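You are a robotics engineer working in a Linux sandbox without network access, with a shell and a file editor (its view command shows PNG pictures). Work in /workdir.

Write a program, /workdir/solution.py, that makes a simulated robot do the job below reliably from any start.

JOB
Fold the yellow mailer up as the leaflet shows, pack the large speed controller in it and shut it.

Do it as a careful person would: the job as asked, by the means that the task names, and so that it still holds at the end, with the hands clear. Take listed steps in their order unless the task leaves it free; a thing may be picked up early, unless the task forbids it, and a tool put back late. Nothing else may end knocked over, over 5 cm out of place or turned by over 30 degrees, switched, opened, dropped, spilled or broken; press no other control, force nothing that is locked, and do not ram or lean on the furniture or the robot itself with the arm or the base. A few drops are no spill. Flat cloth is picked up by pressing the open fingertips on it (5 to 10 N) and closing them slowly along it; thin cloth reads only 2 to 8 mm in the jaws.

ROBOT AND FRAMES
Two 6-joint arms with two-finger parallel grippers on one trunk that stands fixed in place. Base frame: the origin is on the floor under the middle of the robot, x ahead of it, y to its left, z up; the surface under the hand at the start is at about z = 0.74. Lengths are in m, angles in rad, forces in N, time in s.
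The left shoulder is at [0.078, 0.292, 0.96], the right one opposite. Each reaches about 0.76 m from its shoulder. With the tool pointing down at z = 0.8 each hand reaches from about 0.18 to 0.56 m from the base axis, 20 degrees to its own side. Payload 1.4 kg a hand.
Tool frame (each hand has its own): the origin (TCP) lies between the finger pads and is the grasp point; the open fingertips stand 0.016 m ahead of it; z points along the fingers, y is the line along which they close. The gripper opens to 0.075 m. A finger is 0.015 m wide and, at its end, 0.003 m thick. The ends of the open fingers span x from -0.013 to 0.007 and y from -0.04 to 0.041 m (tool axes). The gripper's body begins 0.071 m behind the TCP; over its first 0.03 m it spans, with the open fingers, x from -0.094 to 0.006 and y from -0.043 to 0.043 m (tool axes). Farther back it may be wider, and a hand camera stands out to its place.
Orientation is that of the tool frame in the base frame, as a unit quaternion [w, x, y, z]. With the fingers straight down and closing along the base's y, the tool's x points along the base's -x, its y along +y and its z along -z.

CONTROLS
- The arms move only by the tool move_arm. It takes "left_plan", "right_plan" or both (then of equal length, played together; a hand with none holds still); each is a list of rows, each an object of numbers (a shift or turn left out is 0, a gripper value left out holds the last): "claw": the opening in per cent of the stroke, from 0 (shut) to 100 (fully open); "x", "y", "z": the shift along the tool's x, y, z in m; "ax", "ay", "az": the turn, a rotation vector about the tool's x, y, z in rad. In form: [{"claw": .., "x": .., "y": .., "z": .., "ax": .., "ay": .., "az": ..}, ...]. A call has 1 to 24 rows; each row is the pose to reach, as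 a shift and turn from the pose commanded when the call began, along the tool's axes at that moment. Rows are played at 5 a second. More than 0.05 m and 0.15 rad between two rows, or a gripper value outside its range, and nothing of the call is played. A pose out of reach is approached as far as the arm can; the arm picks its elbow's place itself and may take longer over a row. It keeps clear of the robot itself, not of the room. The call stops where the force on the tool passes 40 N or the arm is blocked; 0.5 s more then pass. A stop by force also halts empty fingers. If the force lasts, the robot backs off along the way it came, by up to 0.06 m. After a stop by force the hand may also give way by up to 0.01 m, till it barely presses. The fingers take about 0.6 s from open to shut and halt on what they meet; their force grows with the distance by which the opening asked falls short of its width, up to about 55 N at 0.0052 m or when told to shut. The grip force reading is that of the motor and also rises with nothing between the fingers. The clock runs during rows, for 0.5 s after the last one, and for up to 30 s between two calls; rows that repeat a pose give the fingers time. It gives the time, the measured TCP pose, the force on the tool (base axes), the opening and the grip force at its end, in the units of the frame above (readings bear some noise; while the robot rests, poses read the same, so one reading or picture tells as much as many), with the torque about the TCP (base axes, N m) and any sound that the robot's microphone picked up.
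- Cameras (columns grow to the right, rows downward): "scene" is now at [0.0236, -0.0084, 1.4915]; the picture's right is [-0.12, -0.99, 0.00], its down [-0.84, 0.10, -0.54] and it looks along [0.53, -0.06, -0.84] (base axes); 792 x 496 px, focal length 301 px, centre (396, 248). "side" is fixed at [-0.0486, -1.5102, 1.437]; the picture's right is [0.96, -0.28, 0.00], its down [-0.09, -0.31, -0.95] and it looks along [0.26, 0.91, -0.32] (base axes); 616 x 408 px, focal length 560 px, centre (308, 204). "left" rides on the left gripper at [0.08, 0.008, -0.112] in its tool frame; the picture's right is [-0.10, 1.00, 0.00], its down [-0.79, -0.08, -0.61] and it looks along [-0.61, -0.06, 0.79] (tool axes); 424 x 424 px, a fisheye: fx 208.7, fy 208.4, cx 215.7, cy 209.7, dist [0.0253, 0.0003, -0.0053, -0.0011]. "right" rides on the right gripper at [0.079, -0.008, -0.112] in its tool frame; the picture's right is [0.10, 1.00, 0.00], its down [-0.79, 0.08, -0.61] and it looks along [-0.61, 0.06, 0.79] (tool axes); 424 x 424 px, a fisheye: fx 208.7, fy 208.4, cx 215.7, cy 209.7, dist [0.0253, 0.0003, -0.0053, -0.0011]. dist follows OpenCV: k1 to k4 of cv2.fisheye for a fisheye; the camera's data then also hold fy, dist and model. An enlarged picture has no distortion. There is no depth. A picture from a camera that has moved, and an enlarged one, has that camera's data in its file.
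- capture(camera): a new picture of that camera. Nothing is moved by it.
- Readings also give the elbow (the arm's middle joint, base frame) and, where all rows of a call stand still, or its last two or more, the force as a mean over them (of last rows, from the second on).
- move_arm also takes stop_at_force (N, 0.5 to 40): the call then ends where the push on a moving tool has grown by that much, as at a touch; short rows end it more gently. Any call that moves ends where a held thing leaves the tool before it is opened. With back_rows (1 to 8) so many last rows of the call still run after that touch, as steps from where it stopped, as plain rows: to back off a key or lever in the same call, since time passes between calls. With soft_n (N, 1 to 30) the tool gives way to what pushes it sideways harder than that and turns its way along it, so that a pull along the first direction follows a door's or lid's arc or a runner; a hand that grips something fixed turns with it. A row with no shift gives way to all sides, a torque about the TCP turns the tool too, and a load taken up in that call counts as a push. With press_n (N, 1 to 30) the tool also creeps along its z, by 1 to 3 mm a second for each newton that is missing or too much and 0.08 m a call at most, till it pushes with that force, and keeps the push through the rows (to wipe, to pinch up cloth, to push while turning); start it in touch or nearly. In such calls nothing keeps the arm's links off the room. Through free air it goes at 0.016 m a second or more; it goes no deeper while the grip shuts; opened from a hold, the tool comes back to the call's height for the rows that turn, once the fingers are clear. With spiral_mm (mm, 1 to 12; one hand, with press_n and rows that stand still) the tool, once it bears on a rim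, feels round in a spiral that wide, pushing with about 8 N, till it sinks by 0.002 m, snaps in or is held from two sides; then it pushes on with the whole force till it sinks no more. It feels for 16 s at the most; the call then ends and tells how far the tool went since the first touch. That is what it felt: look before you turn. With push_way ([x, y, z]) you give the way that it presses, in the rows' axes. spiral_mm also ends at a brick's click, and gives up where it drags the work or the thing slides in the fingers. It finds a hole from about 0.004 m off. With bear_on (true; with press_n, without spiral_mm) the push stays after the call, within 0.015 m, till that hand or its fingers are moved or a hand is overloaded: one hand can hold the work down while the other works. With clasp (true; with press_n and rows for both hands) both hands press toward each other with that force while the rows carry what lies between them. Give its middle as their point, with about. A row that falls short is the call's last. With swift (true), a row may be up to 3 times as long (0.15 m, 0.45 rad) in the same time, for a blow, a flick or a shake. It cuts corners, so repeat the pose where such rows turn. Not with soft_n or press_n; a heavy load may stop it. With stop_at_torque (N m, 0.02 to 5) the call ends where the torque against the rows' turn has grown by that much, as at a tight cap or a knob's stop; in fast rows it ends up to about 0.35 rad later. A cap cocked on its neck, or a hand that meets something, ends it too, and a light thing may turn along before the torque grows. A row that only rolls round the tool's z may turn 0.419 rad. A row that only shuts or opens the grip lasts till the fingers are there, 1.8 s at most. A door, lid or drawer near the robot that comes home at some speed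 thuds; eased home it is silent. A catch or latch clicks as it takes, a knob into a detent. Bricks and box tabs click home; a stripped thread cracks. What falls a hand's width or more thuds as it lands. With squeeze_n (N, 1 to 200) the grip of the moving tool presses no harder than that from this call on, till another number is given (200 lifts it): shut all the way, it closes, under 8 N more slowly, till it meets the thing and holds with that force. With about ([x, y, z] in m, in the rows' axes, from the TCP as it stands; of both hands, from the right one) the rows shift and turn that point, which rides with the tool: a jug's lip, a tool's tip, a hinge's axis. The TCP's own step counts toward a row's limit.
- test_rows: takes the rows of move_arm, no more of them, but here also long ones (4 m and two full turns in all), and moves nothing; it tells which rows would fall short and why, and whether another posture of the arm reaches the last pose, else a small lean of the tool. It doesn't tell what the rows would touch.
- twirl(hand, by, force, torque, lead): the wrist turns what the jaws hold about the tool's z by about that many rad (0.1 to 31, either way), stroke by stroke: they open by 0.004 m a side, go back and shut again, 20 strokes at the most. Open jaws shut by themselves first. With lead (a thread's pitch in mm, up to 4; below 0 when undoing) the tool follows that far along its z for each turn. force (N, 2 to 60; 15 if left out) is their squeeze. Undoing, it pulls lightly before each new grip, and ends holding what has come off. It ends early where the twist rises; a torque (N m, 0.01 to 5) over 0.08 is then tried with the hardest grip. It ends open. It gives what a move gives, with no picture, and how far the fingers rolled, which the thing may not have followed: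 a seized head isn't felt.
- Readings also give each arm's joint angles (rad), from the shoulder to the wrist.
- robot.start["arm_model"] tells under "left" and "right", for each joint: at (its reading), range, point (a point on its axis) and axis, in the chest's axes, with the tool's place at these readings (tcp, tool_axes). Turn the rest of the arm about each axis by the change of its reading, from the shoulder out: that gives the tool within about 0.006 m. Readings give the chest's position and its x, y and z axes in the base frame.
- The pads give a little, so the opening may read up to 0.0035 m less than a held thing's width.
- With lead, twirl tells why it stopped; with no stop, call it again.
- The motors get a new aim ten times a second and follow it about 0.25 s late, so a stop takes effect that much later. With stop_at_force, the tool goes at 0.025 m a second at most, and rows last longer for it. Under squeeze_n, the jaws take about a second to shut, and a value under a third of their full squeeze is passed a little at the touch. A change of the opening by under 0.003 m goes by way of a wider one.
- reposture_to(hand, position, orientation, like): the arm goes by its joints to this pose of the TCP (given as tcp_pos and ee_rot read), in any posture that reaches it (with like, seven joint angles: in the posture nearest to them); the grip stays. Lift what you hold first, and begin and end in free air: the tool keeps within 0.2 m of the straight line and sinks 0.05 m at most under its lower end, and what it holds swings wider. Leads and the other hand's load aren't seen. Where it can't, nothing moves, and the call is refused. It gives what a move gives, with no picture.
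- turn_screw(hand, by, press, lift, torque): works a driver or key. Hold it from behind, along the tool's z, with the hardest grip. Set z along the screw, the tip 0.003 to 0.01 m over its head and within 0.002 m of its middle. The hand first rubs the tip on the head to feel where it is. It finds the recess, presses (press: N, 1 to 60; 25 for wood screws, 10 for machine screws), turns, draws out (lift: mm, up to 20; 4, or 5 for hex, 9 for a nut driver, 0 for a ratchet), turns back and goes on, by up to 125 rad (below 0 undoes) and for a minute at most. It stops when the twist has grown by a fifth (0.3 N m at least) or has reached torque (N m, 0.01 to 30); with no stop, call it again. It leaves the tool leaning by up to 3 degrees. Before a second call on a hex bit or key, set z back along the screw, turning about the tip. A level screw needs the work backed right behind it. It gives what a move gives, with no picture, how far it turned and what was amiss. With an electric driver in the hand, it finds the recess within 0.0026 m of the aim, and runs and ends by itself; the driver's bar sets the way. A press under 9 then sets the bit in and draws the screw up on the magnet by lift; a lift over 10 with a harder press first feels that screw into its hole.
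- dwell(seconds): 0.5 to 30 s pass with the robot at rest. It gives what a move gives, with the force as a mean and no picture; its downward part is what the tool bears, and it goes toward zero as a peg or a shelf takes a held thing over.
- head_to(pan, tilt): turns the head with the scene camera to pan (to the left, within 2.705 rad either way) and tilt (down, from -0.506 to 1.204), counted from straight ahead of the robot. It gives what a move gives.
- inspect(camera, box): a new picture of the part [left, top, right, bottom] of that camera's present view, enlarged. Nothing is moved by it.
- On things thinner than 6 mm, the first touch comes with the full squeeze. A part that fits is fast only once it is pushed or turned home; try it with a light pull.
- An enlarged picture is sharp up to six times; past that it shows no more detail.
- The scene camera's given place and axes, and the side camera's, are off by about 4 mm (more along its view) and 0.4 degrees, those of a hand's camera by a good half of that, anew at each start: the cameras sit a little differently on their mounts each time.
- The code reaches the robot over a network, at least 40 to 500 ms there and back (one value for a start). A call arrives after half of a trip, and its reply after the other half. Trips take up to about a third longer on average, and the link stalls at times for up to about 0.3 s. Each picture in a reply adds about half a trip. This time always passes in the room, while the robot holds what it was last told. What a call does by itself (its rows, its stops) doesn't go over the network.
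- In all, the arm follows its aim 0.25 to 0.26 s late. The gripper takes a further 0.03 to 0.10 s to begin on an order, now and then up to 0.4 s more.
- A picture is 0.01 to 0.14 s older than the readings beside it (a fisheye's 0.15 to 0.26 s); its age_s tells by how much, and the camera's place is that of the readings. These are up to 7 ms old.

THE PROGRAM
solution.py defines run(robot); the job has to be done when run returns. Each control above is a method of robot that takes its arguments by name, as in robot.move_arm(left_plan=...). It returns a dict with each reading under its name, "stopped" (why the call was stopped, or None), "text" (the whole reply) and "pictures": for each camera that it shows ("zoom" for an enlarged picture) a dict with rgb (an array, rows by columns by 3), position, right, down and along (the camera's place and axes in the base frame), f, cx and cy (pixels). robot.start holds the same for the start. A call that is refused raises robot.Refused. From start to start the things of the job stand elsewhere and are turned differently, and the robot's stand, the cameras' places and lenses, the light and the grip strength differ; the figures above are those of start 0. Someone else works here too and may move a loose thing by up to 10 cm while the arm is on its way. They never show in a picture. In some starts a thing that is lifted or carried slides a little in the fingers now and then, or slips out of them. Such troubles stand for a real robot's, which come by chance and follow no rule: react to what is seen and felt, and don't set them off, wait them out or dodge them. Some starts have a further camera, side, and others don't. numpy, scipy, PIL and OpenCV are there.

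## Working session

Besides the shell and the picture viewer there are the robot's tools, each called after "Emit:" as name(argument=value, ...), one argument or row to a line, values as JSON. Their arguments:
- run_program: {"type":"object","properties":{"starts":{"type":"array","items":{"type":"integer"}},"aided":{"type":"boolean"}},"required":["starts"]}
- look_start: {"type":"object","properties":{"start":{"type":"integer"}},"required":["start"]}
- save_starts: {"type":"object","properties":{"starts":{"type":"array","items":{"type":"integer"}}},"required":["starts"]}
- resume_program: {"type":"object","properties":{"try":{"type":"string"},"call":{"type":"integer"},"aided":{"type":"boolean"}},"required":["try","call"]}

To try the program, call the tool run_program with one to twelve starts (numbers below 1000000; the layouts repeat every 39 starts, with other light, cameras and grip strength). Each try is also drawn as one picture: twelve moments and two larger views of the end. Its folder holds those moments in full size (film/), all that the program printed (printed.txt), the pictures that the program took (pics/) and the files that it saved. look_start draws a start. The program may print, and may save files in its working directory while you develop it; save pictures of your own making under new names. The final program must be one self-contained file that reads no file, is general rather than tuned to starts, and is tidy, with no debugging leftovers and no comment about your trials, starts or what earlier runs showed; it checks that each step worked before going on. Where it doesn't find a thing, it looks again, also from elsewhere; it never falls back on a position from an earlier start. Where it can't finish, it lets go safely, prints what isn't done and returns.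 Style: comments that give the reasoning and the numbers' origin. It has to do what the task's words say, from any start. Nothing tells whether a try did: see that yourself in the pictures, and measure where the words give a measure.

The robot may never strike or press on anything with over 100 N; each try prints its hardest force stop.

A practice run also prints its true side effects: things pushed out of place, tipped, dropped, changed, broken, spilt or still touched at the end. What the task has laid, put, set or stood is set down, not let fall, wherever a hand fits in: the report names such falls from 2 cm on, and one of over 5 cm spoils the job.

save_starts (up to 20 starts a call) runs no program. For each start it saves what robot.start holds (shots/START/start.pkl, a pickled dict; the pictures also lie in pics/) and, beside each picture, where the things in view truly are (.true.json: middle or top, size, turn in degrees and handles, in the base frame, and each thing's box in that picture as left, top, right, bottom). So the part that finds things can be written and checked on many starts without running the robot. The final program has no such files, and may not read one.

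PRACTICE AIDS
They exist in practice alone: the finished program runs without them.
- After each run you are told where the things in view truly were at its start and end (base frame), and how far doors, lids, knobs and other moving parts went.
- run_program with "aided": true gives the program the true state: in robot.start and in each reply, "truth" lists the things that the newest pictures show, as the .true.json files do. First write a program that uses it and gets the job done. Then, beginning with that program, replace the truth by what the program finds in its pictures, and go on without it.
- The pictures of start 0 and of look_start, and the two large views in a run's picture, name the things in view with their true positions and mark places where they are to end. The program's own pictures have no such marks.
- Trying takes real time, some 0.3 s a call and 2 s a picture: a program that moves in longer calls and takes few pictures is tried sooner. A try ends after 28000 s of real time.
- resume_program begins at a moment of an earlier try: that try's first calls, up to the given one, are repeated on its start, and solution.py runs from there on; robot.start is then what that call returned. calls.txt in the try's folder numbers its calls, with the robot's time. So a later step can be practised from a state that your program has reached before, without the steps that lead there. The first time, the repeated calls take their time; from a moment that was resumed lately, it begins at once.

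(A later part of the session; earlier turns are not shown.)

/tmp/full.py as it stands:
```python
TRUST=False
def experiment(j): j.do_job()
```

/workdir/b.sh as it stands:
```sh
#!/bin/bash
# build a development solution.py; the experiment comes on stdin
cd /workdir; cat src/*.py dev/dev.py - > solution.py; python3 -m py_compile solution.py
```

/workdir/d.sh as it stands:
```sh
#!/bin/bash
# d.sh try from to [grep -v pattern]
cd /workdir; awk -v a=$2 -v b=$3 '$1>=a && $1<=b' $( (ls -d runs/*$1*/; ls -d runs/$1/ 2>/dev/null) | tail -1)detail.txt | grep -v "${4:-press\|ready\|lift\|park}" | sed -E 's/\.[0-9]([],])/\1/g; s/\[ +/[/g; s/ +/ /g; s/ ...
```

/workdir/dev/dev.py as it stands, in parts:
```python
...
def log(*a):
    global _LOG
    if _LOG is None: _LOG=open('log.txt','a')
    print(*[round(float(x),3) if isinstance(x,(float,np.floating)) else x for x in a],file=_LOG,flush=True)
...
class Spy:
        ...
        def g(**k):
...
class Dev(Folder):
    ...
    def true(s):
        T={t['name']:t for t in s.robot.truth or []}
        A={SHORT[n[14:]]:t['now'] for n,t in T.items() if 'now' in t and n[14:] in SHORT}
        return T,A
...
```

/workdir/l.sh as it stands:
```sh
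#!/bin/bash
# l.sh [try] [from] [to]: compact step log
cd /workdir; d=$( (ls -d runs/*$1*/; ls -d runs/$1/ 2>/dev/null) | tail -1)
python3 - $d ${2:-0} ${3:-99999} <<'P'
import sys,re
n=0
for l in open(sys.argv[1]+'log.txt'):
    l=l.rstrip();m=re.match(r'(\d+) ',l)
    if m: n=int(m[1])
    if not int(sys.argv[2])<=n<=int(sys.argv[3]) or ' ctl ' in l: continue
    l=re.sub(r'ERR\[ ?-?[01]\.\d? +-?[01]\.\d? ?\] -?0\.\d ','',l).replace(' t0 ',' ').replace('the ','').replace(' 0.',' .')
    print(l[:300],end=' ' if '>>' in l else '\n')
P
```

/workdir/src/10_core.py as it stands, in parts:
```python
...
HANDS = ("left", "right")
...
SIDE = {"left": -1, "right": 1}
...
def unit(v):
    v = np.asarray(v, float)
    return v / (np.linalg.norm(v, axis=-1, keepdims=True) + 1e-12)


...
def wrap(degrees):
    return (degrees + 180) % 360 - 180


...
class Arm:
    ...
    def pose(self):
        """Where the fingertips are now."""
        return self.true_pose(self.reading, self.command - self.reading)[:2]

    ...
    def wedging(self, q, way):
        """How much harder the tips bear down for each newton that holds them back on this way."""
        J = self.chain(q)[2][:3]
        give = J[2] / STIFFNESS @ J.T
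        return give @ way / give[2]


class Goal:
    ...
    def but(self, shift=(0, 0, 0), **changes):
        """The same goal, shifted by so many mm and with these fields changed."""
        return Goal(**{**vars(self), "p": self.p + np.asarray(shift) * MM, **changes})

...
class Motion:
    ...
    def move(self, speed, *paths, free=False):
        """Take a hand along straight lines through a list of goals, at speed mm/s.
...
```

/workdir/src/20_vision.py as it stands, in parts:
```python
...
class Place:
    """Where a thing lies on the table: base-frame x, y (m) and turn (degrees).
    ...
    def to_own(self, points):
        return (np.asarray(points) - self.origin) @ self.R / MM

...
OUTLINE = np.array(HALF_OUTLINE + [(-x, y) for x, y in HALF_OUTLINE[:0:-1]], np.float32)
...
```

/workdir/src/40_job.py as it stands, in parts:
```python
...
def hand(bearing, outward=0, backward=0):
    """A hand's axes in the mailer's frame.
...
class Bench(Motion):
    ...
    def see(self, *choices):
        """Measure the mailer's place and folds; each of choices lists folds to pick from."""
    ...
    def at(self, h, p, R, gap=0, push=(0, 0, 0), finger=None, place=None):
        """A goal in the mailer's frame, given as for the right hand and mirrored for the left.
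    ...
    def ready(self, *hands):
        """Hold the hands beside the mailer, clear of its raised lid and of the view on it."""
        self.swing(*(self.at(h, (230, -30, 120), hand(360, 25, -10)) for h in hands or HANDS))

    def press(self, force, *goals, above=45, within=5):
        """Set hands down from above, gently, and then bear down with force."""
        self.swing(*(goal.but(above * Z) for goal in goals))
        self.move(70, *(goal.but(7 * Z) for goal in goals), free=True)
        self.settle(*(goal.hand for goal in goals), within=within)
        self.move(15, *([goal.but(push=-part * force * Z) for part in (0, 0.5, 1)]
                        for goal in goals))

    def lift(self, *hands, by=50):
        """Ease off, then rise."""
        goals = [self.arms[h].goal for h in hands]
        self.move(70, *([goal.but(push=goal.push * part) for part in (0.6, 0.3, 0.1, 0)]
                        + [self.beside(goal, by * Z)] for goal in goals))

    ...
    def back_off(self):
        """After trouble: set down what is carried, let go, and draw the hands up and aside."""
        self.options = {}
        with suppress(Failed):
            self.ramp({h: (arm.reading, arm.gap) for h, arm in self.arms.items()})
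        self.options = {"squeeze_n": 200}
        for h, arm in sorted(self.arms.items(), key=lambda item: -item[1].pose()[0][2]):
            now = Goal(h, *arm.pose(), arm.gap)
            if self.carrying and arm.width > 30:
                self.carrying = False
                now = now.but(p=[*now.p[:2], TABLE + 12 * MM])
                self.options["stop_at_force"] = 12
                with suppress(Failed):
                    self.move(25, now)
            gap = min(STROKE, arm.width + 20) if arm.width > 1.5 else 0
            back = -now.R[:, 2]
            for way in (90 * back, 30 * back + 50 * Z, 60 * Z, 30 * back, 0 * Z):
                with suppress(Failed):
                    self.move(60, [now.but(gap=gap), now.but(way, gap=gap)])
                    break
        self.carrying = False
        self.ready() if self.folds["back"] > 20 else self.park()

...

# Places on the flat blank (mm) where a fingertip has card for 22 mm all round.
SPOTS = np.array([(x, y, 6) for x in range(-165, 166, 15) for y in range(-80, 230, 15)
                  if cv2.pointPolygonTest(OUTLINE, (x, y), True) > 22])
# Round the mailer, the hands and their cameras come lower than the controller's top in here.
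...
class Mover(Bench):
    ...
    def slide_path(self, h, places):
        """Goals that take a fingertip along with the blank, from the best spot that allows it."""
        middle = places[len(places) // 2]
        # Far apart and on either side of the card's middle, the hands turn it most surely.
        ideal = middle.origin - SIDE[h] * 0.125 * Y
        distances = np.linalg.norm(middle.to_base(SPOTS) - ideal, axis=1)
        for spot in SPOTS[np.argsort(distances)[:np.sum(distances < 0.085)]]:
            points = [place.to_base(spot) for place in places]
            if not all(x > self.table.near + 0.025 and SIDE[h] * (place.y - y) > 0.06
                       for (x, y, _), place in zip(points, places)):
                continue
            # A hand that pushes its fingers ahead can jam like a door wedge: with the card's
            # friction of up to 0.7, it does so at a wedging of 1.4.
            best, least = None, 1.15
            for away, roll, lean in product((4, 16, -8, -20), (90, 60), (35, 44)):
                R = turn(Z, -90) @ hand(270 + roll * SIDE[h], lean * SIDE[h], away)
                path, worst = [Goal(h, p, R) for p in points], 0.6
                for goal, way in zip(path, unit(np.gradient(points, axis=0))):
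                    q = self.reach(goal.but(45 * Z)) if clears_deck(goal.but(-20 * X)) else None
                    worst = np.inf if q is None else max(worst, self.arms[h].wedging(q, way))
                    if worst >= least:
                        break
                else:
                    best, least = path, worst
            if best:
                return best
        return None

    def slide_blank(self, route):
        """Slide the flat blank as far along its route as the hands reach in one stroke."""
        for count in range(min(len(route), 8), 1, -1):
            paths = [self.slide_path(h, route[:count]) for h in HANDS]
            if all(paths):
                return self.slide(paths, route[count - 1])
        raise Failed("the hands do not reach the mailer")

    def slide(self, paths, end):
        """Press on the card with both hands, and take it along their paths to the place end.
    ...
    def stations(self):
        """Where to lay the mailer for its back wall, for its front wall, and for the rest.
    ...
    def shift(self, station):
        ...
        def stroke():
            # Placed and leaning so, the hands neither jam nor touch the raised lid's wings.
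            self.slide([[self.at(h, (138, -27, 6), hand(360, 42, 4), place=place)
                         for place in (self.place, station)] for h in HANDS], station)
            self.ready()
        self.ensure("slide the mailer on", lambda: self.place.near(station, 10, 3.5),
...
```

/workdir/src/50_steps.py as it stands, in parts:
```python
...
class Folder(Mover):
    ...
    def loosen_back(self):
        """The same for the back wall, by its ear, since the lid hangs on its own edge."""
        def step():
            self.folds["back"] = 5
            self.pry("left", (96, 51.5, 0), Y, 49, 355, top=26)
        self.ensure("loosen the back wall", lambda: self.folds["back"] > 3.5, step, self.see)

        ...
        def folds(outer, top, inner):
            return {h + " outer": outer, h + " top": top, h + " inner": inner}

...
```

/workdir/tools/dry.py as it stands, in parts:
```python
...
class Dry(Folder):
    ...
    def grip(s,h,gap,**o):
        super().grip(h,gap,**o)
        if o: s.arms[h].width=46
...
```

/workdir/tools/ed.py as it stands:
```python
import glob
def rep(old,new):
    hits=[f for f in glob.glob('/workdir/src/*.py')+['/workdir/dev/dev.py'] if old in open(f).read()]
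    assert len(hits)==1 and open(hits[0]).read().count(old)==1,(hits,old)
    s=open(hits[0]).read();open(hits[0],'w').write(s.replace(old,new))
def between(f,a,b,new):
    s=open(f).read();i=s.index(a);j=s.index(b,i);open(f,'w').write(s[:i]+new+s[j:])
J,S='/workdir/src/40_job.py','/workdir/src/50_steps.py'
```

```bash
cd /workdir; ./d.sh 089_start2 131 200 "ready\|press08[67]\|back_off" | awk '!/slide214/ || ++n%2==0' | cut -c1-130 | head -32; grep '!!' runs/089*/log.txt | cut -c1-250
```

```text
132 press086 lag[-1 0 0] lag[0 0 0] L[-138,-26,51]f[-1,-2,2] R[138,-27,51]f[2,-2,1] m[0,-6,1] lI=9 lfe=1.1 rI=9 rT=1.1
133 press087 lag[0 1 1] lag[0 0 0] L[-137,-26,13]f[0,0,2] R[137,-26,12]f[0,-1,2] m[0,-6,1] 
134 press089 lag[0 1 2] lag[-1 2 2] L[-137,-26,7]f[1,-1,7] R[137,-25,7]f[0,0,5] m[0,-6,2] rT=-0.7
135 slide209 lag[0 31 -1] lag[0 38 -1] L[-138,56,5]f[1,-5,8] R[137,58,5]f[1,-4,7] m[0,-1,2] B=39
137 slide214 lag[0 31 0] lag[0 38 -1] m[0,-1,2] 
138 lift095 lag[-4 1 0] lag[7 6 -1] L[-142,26,55]f[0,2,-2] R[144,26,54]f[1,-1,-3] m[-2,-19,2] -1 t0 B=38
141 press086 lag[0 0 0] lag[0 0 0] L[-138,-27,51]f[-2,0,2] R[138,-27,51]f[1,2,2] m[0,-6,2] 
142 press087 lag[1 -3 -1] lag[-1 -2 0] L[-136,-29,12]f[0,-1,2] R[137,-28,13]f[0,1,2] m[0,-6,2] 
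143 press089 lag[1 1 2] lag[1 -1 2] L[-137,-25,7]f[2,0,6] R[138,-27,7]f[-1,0,4] m[0,-6,2] rI=8
144 slide209 lag[-5 30 2] lag[-1 19 1] L[-142,51,7]f[1,-2,4] R[137,42,7]f[0,-6,6] m[-5,46,2] 7 t0 B=36 rI=5 rT=-2.6
146 slide214 lag[-4 23 2] lag[0 20 2] L[-142,45,7]f[-5,1,12] m[-5,46,2] 7 t0 
147 lift095 lag[-4 1 0] lag[3 5 0] L[-141,23,55]f[-1,1,-3] R[141,29,56]f[1,-1,-3] m[-3,43,2] 6 t0 rI=7 rT=-1.4
150 press086 lag[1 3 2] lag[-1 0 0] L[-136,-23,53]f[-1,0,2] R[137,-27,50]f[2,-4,1] m[0,-6,2] 
151 press087 lag[0 -3 0] lag[0 -1 0] L[-138,-29,13]f[0,-1,2] R[137,-28,12]f[0,0,1] m[0,-6,2] 
152 press089 lag[1 1 2] lag[0 2 1] L[-137,-25,7]f[1,1,5] R[137,-25,7]f[-1,0,5] m[0,-6,2] 
161 press086 lag[1 1 0] lag[0 -1 -1] L[-137,-26,51]f[-3,-1,2] R[138,-28,50]f[2,-3,1] m[0,-6,2] 
162 press087 lag[0 -2 -1] lag[1 -2 -1] L[-138,-29,11]f[0,0,2] R[138,-29,12]f[0,1,2] m[0,-6,2] 
163 press089 lag[0 1 2] lag[0 1 1] L[-137,-26,7]f[1,-1,5] R[138,-26,7]f[-1,0,3] m[-1,-6,2] 
164 slide209 lag[-1 -13 -1] lag[0 -3 1] L[-141,-64,4]f[0,6,2] R[132,-84,6]f[1,6,7] m[0,-42,2] -9 t0 
166 slide214 lag[-1 -12 -2] lag[-1 -2 1] m[0,-42,2] -9 t0 
167 lift095 lag[3 0 0] lag[-1 0 1] L[-138,-52,56]f[1,0,-4] R[131,-82,57]f[-1,-1,-2] m[0,-40,2] -10 t0 
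170 press086 lag[0 0 0] lag[-1 0 1] L[-138,-26,50]f[-2,-3,1] R[137,-26,52]f[3,-2,1] m[0,-6,2] 
171 press087 lag[-1 0 0] lag[0 -2 0] L[-138,-27,12]f[0,0,2] R[138,-28,12]f[0,1,2] m[0,-6,2] 
172 press089 lag[0 1 2] lag[-1 1 1] L[-137,-26,7]f[1,-1,5] R[137,-25,7]f[-1,-1,3] m[0,-6,2] 
173 slide209 lag[-3 24 1] lag[-3 20 1] L[-143,37,7]f[0,-5,7] R[132,52,6]f[2,-6,8] m[-7,66,2] 3 t0 
175 slide214 lag[-3 24 2] lag[-4 17 1] R[130,49,6]f[0,3,7] m[-7,67,2] 3 t0 
176 lift095 lag[-4 2 -1] lag[2 2 1] L[-144,15,55]f[0,0,-2] R[136,33,56]f[0,1,-2] m[-7,63,2] 5 t0 
179 press086 lag[0 0 1] lag[-2 0 1] L[-137,-27,51]f[-1,0,2] R[135,-27,52]f[0,-1,1] m[0,-6,2] 
180 press087 lag[1 -1 0] lag[-1 -3 0] L[-136,-27,13]f[0,0,3] R[137,-30,12]f[0,1,2] m[0,-6,2] 
181 press089 lag[-1 3 2] lag[-1 -1 3] L[-139,-24,8]f[0,0,6] R[137,-27,8]f[-2,2,6] m[-1,-6,2] -1 t0 
182 slide209 lag[-2 4 -1] lag[-2 1 2] L[-139,-61,5]f[-1,6,2] R[136,-67,7]f[-1,5,6] m[1,-30,2] -7 t0 
183 lift095 lag[-3 1 -1] lag[-2 0 2] L[-140,-64,55]f[0,-1,-3] R[136,-68,57]f[-1,0,-3] m[2,-30,2] -7 t0 
  !! 153 ['stopped in row 6 (right hand): the force on the tool passed its limit at 40 N (the reading']
  !! 198 ["right hand out of reach, approached as far as the arm can: row 2 (row 2: the arm would meet the robot's body; short by 0.016 m and 0.052 rad)"]
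  !! 201 ["right hand out of reach, approached as far as the arm can: row 2 (row 2: the arm would meet the robot's body; short by 0.005 m and 0.017 rad)"]
  !! 202 ["right hand out of reach, approached as far as the arm can: row 2 (row 2: the arm would meet the robot's body; short by 0.005 m and 0.017 rad)"]
  !! 204 ["right hand out of reach, approached as far as the arm can: row 1 (row 1: the arm would meet the robot's body; short by 0.006 m and 0.017 rad)"]
```

```bash
cd /workdir; ./b.sh <<'P'
RESUME=("088_start2",131);TRUST=True
def experiment(j):
    # friction of the left finger on the outer wall while the right hand holds the card
    a=j.place;e=Place(.35,.065,-90)
    j.slide([[j.at(h,(112,-10,6),hand(360,35,16),place=p) for p in (a,e)] for h in HANDS],e);j.ready();j.see()
    for i,(b,o,k,x,N,gap) in enumerate([(360,35,16,112,7,0),(360,35,0,112,7,0),(360,35,4,112,7,0),(360,42,-4,112,7,0),(360,42,4,112,7,0),(360,20,-8,112,7,0),(360,20,8,112,7,0),(360,35,-4,165,7,0),(360,35,12,165,7,0),(360,35,-4,112,12,0),(360,35,8,112,12,0),(270,35,-4,112,7,0),(300,35,8,125,7,0),(360,35,-4,125,4,0),(360,35,8,125,4,0)]):
        a=j.place;e=Place(a.x+(.04 if i%2==0 else -.04),a.y,a.yaw);w=unit(e.origin-a.origin)
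        try:
            P=[[j.at(h,(x,-10,6),hand(b,o,k),gap,place=p) for p in (a,e)] for h in HANDS]
            j.press(N,*(p[0] for p in P));s0=[j.arms[h].pose()[0] for h in HANDS]
            j.move(40,*([g.but(push=N*(.35*w-Z)) for g in p] for p in P));s1=[j.arms[h].pose()[0] for h in HANDS];f=[j.arms[h].force[[0,2]].round() for h in HANDS]
            m=j.true()[0]['yellow mailer'];tp=Place(*(m['centre'][:2]+j.offset),m['yaw'])
            log('RES',(b,o,k,x,N),'moved',[round(1000*(q-p)[0]) for p,q in zip(s0,s1)],'slip',[round((tp.to_own(q)-a.to_own(p))[1]) for p,q in zip(s0,s1)],*f)
            j.lift(*HANDS);j.ready()
        except Failed as err: log('F',(b,o,k,x,N),str(err)[:40]);j.back_off()
        j.see()
P
```

```text
(no output)
```

Emit:
resume_program(
  try="088_start2",
  call=131,
  aided=true,
)

```text
start 2: the program ran to its end; ended at 576 s after 121 calls; force stops 0; side effects: none; picture: runs/090_start2/film.png
truly, at the start (base frame, m): yellow mailer middle [0.232, 0.086, 0.741], turned -88.0 degrees; large speed controller middle [0.405, -0.169, 0.758], turned 152.0 degrees; yellow mailer inside top [0.236, 0.086, 0.743], turned -88.0 degrees; yellow mailer left back ear middle [0.305, 0.191, 0.741], turned to 0.0 degrees (shut 90.0, open 0.0); yellow mailer left lid wing middle [0.384, 0.183, 0.741], turned to 0.0 degrees (shut 90.0, open 0.0); yellow mailer right inner wall middle [0.238, -0.082, 0.741], turned to 0.0 degrees (shut 90.0, open 0.0); yellow mailer right wall top middle [0.237, -0.054, 0.741], turned to -0.0 degrees (shut 90.0, open 0.0); yellow mailer right back ear middle [0.312, -0.013, 0.741], turned to 0.0 degrees (shut 90.0, open 0.0); yellow mailer left outer wall middle [0.228, 0.196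, 0.741], turned to -0.0 degrees (shut 90.0, open 0.0); yellow mailer left wall top middle [0.227, 0.226, 0.741], turned to -0.0 degrees (shut 90.0, open 0.0); yellow mailer right outer wall middle [0.236, -0.024, 0.741], turned to -0.0 degrees (shut 90.0, open 0.0); blue plug middle [0.322, -0.248, 0.746], turned 0.0 degrees; yellow mailer left inner wall middle [0.226, 0.255, 0.741], turned to -0.0 degrees (shut 90.0, open 0.0); orange plug middle [0.267, -0.248, 0.746], turned 0.0 degrees; yellow mailer back wall middle [0.31, 0.089, 0.741], turned to -0.0 degrees (shut 90.0, open 0.0); yellow mailer lid middle [0.386, 0.092, 0.741], turned to -0.0 degrees (shut 90.0, open 0.0)
truly, at the end (base frame, m): yellow mailer middle [0.33, 0.061, 0.742], turned -90.0 degrees; large speed controller middle [0.559, -0.083, 0.758], turned -170.0 degrees; yellow mailer inside top [0.334, 0.061, 0.743], turned -90.0 degrees; orange plug middle [0.267, -0.248, 0.746], turned 0.0 degrees; blue plug middle [0.322, -0.248, 0.746], turned 0.0 degrees; red plug middle [0.212, -0.251, 0.746], turned 0.0 degrees; yellow mailer left inner wall middle [0.329, 0.229, 0.745], turned to 8.1 degrees (shut 90.0, open 0.0); yellow mailer right inner wall middle [0.331, -0.108, 0.746], turned to 8.0 degrees (shut 90.0, open 0.0); yellow mailer left wall top middle [0.329, 0.201, 0.742], turned to 0.5 degrees (shut 90.0, open 0.0); yellow mailer right wall top middle [0.331, -0.079, 0.742], turned to 0.9 degrees (shut 90.0, open 0.0); yellow mailer left front ear middle [0.253, 0.163, 0.742], turned to 0.9 degrees (shut 90.0, open 0.0); yellow mailer right front ear middle [0.254, -0.042, 0.742], turned to 0.1 degrees (shut 90.0, open 0.0); yellow mailer left outer wall middle [0.329, 0.171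, 0.742], turned to -0.0 degrees (shut 90.0, open 0.0); yellow mailer right outer wall middle [0.33, -0.049, 0.742], turned to -0.0 degrees (shut 90.0, open 0.0); yellow mailer left back ear middle [0.402, 0.163, 0.756], turned to 0.8 degrees (shut 90.0, open 0.0); orange lead middle [0.27, -0.365, 0.743]
truly, parts that move: yellow mailer left back ear turns from 90 (shut) to 0 (open) degrees: 0 at the start, 0 to 0.8 on the way, 0.8 at the end; yellow mailer left lid wing turns from 90 (shut) to 0 (open) degrees: 0 at the start, 0 to 0.1 on the way, 0.1 at the end; yellow mailer right inner wall turns from 90 (shut) to 0 (open) degrees: 0 at the start, 0 to 8.9 on the way, 8 at the end; yellow mailer right wall top turns from 90 (shut) to 0 (open) degrees: -0 at the start, -3.2 to 1.1 on the way, 0.9 at the end; yellow mailer right back ear turns from 90 (shut) to 0 (open) degrees: 0 at the start, 0 to 0 on the way, 0 at the end; yellow mailer left outer wall turns from 90 (shut) to 0 (open) degrees: -0 at the start, -1.6 to 0.2 on the way, -0 at the end; yellow mailer left wall top turns from 90 (shut) to 0 (open) degrees: -0 at the start, -3.2 to 0.6 on the way, 0.5 at the end; yellow mailer right outer wall turns from 90 (shut) to 0 (open) degrees: -0 at the start, -1.6 to 0.2 on the way, -0 at the end
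```

```bash
cd /workdir; grep "^RES\|^F\|EXC" runs/090*/log.txt; head -3 runs/090*/log.txt
```

```text
RES (360, 35, 16, 112, 7) moved [30, 34] slip [2, 3] [-6.  8.] [-8.  8.]
RES (360, 35, 0, 112, 7) moved [-30, -31] slip [-3, -4] [5. 5.] [5. 4.]
RES (360, 35, 4, 112, 7) moved [24, 28] slip [2, 2] [-7. 10.] [-7.  8.]
RES (360, 42, -4, 112, 7) moved [-28, -34] slip [-3, -5] [5. 4.] [5. 4.]
RES (360, 42, 4, 112, 7) moved [20, 23] slip [2, 0] [-7. 10.] [-7.  9.]
RES (360, 20, -8, 112, 7) moved [-37, -36] slip [-3, -3] [4. 4.] [6. 4.]
RES (360, 20, 8, 112, 7) moved [32, 35] slip [3, 4] [-6.  9.] [-6.  7.]
RES (360, 35, -4, 165, 7) moved [-31, -33] slip [-2, -3] [3. 4.] [6. 4.]
RES (360, 35, 12, 165, 7) moved [25, 33] slip [1, 4] [-7. 10.] [-8.  9.]
RES (360, 35, -4, 112, 12) moved [-30, -30] slip [-7, -4] [ 6. 10.] [7. 9.]
RES (360, 35, 8, 112, 12) moved [15, 18] slip [2, 2] [-10.  16.] [-9. 13.]
RES (270, 35, -4, 112, 7) moved [-29, -33] slip [0, -2] [6. 5.] [5. 6.]
F (270, 35, -4, 112, 7) a hand fell short
RES (300, 35, 8, 125, 7) moved [30, 29] slip [2, 1] [-6.  7.] [-6.  7.]
RES (360, 35, -4, 125, 4) moved [-30, -33] slip [-5, -5] [4. 1.] [5. 2.]
RES (360, 35, 8, 125, 4) moved [24, 30] slip [0, 4] [-6.  8.] [-6.  6.]
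140 see t311 0.351 0.067 -88.8 B=34 lI=9 rI=9 ERR[-0.6  0.3] 0.2 t0 
RES (360, 35, 16, 112, 7) moved [30, 34] slip [2, 3] [-6.  8.] [-8.  8.]
147 see t329 0.380 0.068 -88.1  ERR[-0.4 -0.2] -0.1 t0 
```

```bash
cd /workdir; PYTHONPATH=tools python3 - <<'P'
from ed import *
rep('''            # Placed and leaning so, the hands neither jam nor touch the raised lid's wings.
            self.slide([[self.at(h, (138, -27, 6), hand(360, 42, 4), place=place)
                         for place in (self.place, station)] for h in HANDS], station)
''','''            # This far out, the hands miss the raised lid's wings; they lean the way they go.
            R = hand(360, 36, 14 if station.x > self.place.x else -2)
            self.slide([[self.at(h, (167, -10, 6), R, place=place)
                         for place in (self.place, station)] for h in HANDS], station)
''')
rep('''# Places on the flat blank (mm) where a fingertip has card for 22 mm all round.
SPOTS = np.array([(x, y, 6) for x in range(-165, 166, 15) for y in range(-80, 230, 15)
                  if cv2.pointPolygonTest(OUTLINE, (x, y), True) > 22])''','''# Places on the flat blank (mm) where a fingertip has card for 22 mm all round, and is off the
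# narrow tops of the side walls, which give it no grip.
SPOTS = np.array([(x, y, 6) for x in range(-165, 166, 15) for y in range(-80, 230, 15)
                  if cv2.pointPolygonTest(OUTLINE, (x, y), True) > 22 and not 125 < abs(x) < 155])''')
P
./l.sh 088_start8 24 110;  ./l.sh 088_start23 24 165; ./b.sh <<'P'
RESUME=("088_start8",52);TRUST=True
def experiment(j):
    route=j.table.route(j.place,j.stations()[0])
    for count in range(8,1,-1):
        P=[j.slide_path(h,route[:count]) for h in HANDS]
        if all(P): break
    log(count,[p[0].R[:,2] for p in P]);j.press(7,*(p[0] for p in P))
    W=[unit(np.gradient([g.p for g in p],axis=0)) for p in P]
    for i in range(count):
        j.move(40,*(p[i].but(push=4*w[i]-7*Z) for p,w in zip(P,W)))
        m=j.true()[0]['yellow mailer'];tp=Place(*(m['centre'][:2]+j.offset),m['yaw'])
        log('RES',round(route[i].yaw),m['yaw'],((tp.origin-route[i].origin)[:2]*1000).round(),*[(tp.to_own(a.pose()[0]).round().astype(int).tolist(),a.force.round().astype(int).tolist(),round(a.wedging(a.reading,w[i]),1)) for a,w in zip(j.arms.values(),W)])
P
```

```text
24 cal right 4 moved [8. 7. 9.] res 2.0
24 >> slide mailer into reach 24 >> set speed controller aside 51 blank .384 .096 175.1 [-2.4 -3.3]
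52 >> slide mailer into reach   !! 58 ['stopped in row 4 (left hand): force on tool passed its limit at 40 N (readings']
  TROUBLE ['stroke', 'slide_blank', 'slide', 'move', 'follow', 'follow'] Failed('stopped in row 4 (left hand): force on tool passed its
66 blank .400 .084 -161.8 [-2.5 -5.5]
67 >> slide mailer into reach   !! 72 ['stopped in row 12 (left hand): force on tool passed its limit at 40 N (reading']
  TROUBLE ['stroke', 'slide_blank', 'slide', 'move', 'follow', 'follow'] Failed('stopped in row 12 (left hand): force on tool passed it
80 blank .402 .084 -159.8 [-2.3 -4.4]
81 >> slide mailer into reach 92 blank .329 .070 -100.8 [ 3.1 -6.1]
93 >> slide mailer into reach 102 blank .313 .067 -94.1 [ 4.5 -4.3]
103 >> slide mailer into reach 24 cal right 4 moved [ 5. 16. 17.] res 1.8
24 >> slide mailer into reach 24 >> set speed controller aside 51 blank .258 .153 -95.3 [ 2.8 -0.7]
52 >> slide mailer into reach 62 blank .279 .122 -90.0 [3.1 .5]
63 >> slide mailer into reach 73 blank .281 .117 -88.8 [3.4 1.5]
74 >> slide mailer into reach 84 blank .284 .089 -88.3 [3.5 1.3]
104 cal left 9 moved [ 4.  . -2.] res 2.0
119 cal right 7 moved [ 3.  . -1.] res 1.2
120 see t255 .284 .089 -88.3  t0
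120 >> loosen back wall 134 see t285 .284 .089 -88.3  lbe:0/5
134 >> loosen back wall 148 see t317 .277 .085 -88.1  lbe:0/10
148 >> loosen back wall 162 see t347 .264 .081 -87.6 B=6 lbe:0/13
162 >> loosen left wall 
```

Emit:
resume_program(
  try="088_start8",
  call=52,
  aided=true,
)

```text
start 8: the program ran to its end; ended at 137 s after 11 calls; force stops 0; side effects: return box back is still touched; picture: runs/091_start8/film.png
truly, at the start (base frame, m): yellow mailer middle [0.416, 0.102, 0.741], turned 126.0 degrees; large speed controller middle [0.479, -0.162, 0.758], turned 62.0 degrees; yellow mailer inside top [0.412, 0.1, 0.743], turned 126.0 degrees; yellow mailer right outer wall middle [0.351, 0.192, 0.741], turned to -0.0 degrees (shut 90.0, open 0.0); yellow mailer right wall top middle [0.334, 0.216, 0.741], turned to -0.0 degrees (shut 90.0, open 0.0); blue lead middle [0.325, -0.465, 0.743]; yellow mailer right inner wall middle [0.317, 0.239, 0.741], turned to -0.0 degrees (shut 90.0, open 0.0); yellow mailer right back ear middle [0.294, 0.141, 0.741], turned to 0.0 degrees (shut 90.0, open 0.0); blue plug middle [0.322, -0.581, 0.746], turned 180.0 degrees; yellow mailer right front ear middle [0.418, 0.23, 0.741], turned to -0.0 degrees (shut 90.0, open 0.0); orange lead middle [0.27, -0.465, 0.743]; orange plug middle [0.267, -0.581, 0.746], turned 180.0 degrees; red lead middle [0.215, -0.465, 0.743]; yellow mailer back wall middle [0.352, 0.057, 0.741], turned to -0.0 degrees (shut 90.0, open 0.0); yellow mailer front wall middle [0.479, 0.147, 0.741], turned to 0.0 degrees (shut 90.0, open 0.0); red plug middle [0.212, -0.579, 0.746], turned 180.0 degrees
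truly, at the end (base frame, m): yellow mailer middle [0.404, 0.094, 0.742], turned -158.0 degrees; large speed controller middle [0.581, -0.225, 0.758], turned 9.0 degrees; yellow mailer inside top [0.405, 0.09, 0.743], turned -158.0 degrees; yellow mailer right back ear middle [0.337, -0.015, 0.742], turned to 0.6 degrees (shut 90.0, open 0.0); yellow mailer right lid wing middle [0.376, -0.084, 0.742], turned to 0.5 degrees (shut 90.0, open 0.0); yellow mailer back wall middle [0.432, 0.021, 0.741], turned to 0.0 degrees (shut 90.0, open 0.0); yellow mailer right front ear middle [0.28, 0.127, 0.742], turned to 0.2 degrees (shut 90.0, open 0.0); yellow mailer front wall middle [0.375, 0.166, 0.742], turned to -0.2 degrees (shut 90.0, open 0.0); yellow mailer lid middle [0.46, -0.05, 0.741], turned to 0.1 degrees (shut 90.0, open 0.0); yellow mailer right outer wall middle [0.301, 0.053, 0.742], turned to 0.0 degrees (shut 90.0, open 0.0); yellow mailer right wall top middle [0.274, 0.042, 0.742], turned to 0.0 degrees (shut 90.0, open 0.0); yellow mailer tuck flap middle [0.487, -0.117, 0.742], turned to 0.5 degrees (shut 90.0, open 0.0); yellow mailer right inner wall middle [0.247, 0.031, 0.742], turned to -0.0 degrees (shut 90.0, open 0.0); yellow mailer left lid wing middle [0.545, -0.017, 0.742], turned to 0.6 degrees (shut 90.0, open 0.0); yellow mailer left back ear middle [0.527, 0.06, 0.742], turned to 0.4 degrees (shut 90.0, open 0.0); yellow mailer left front ear middle [0.47, 0.203, 0.742], turned to 0.1 degrees (shut 90.0, open 0.0)
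truly, parts that move: yellow mailer right outer wall turns from 90 (shut) to 0 (open) degrees: -0 at the start, -0 to 0.1 on the way, 0 at the end; yellow mailer right wall top turns from 90 (shut) to 0 (open) degrees: -0 at the start, -0 to -0 on the way, 0 at the end; yellow mailer right inner wall turns from 90 (shut) to 0 (open) degrees: -0 at the start, -0 to -0 on the way, -0 at the end; yellow mailer right back ear turns from 90 (shut) to 0 (open) degrees: 0 at the start, 0 to 0.6 on the way, 0.6 at the end; yellow mailer right front ear turns from 90 (shut) to 0 (open) degrees: -0 at the start, -0 to 0.2 on the way, 0.2 at the end; yellow mailer back wall turns from 90 (shut) to 0 (open) degrees: -0 at the start, -0.1 to 0.1 on the way, 0 at the end; yellow mailer front wall turns from 90 (shut) to 0 (open) degrees: 0 at the start, -0.3 to 0.1 on the way, -0.2 at the end; yellow mailer left outer wall turns from 90 (shut) to 0 (open) degrees: -0 at the start, -0 to 0.2 on the way, 0 at the end
```

```bash
cd /workdir; cut -c1-200 runs/091*/log.txt | sed 's/np.float64//g'
```

```text
8 [array([-0.1, -0.6, -0.8]), array([-0.1,  0.6, -0.8])]
RES 175 175.0 [0. 0.] ([-76, -81, 8], [3, -1, 9], (-0.7)) ([60, 85, 8], [-2, 3, 10], (-0.6))
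RES -175 -179.0 [3. 0.] ([-69, -85, 7], [6, -2, 6], (-0.7)) ([57, 88, 8], [0, 4, 6], (-0.5))
RES -166 -173.0 [ 7. -1.] ([-62, -89, 7], [6, -1, 7], (-0.7)) ([55, 89, 8], [-5, 2, 9], (-0.4))
RES -156 -166.0 [11.  0.] ([-55, -95, 7], [6, -2, 6], (-0.6)) ([56, 91, 8], [-7, 0, 10], (-0.1))
RES -147 -160.0 [17.  1.] ([-38, -103, 4], [5, 2, 6], (-0.5)) ([55, 92, 8], [-6, 0, 8], (0.1))
RES -137 -159.0 [37.  3.] ([-18, -112, 4], [6, 2, 4], (-0.6)) ([55, 93, 8], [-6, 0, 9], (0.4))
RES -128 -159.0 [57.  9.] ([16, -120, 4], [5, 3, 4], (-0.6)) ([56, 93, 8], [-7, -2, 8], (0.6))
RES -118 -158.0 [72. 17.] ([52, -127, 3], [7, 3, 5], (-0.5)) ([57, 92, 8], [-7, -2, 8], (0.7))
DONE
```

```bash
cd /workdir; grep -ho "as the arm can: [^(]*" runs/*/log.txt | sed 's/as the arm can: //' | sort | uniq | tr '\n' '|' | cut -c1-700
```

```text
row 1 |row 10 |row 14 |row 2 |row 3 |row 4 |row 5 |row 6 |
```

```bash
cd /workdir; grep -ho "as the arm can: .*" runs/*/log.txt | sort | uniq | awk '{print length, $0}' | sort -n | tail -3 | cut -c1-330
```

```text
100 as the arm can: row 6 (row 6: the arm would meet the robot's body; short by 0.015 m and 0.052 rad)"]
100 as the arm can: row 6 (row 6: the arm would meet the robot's body; short by 0.016 m and 0.052 rad)"]
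102 as the arm can: row 14 (row 14: the arm would meet the robot's body; short by 0.007 m and 0.017 rad)"]
```

```bash
cd /workdir; PYTHONPATH=tools python3 - <<'P'
from ed import *
rep('''            if not all(x > self.table.near + 0.025 and SIDE[h] * (place.y - y) > 0.06
                       for (x, y, _), place in zip(points, places)):
                continue
''','''            # When it turns the card, a finger may creep ahead by 0.7 mm for each degree.
            crept = spot + (0.7 * abs(wrap(places[-1].yaw - places[0].yaw))
                            * unit(places[0].to_own(points[1]) - spot))
            if cv2.pointPolygonTest(OUTLINE, tuple(crept[:2]), True) < 8 or not all(
                    x > self.table.near + 0.025 and SIDE[h] * (place.y - y) > 0.06
                    for (x, y, _), place in zip(points, places)):
                continue
''')
rep("range(min(len(route), 8), 1, -1)","range(min(len(route), 7), 1, -1)")
rep("for way in (90 * back, 30 * back + 50 * Z, 60 * Z, 30 * back, 0 * Z):","for way in (90 * back, 30 * back + 50 * Z, 60 * Z, 50 * (X + Z), 30 * back, 0 * Z):")
rep('''lambda: self.folds["back"] > 3.5, step, self.see)''','''lambda: self.folds["back"] > 3.5, step, self.see, 6)''')
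P
./b.sh < /tmp/full.py; python3 tools/dry.py 8 0 14 16 20 30 | sed "s/'//g" | cut -c1-1500 | grep -v "^lim"
```

```text
8 0.31,0.07 0.35,0.07 ctl(0.58,-0.23) s s s s s s; 0 0.32,0.07 0.35,0.07 ctl(0.57,-0.08) s s s s s; 14 0.35,0.07 0.37,0.07 ctl(0.58,-0.17) s s s s s; 16 0.36,0.07 0.38,0.07 s s s s; 20 0.34,0.07 0.35,0.07 ctl(0.57,-0.08) s s s s; 30 0.33,0.07 0.35,0.07 ctl(0.57,-0.08) s s s s; 
```

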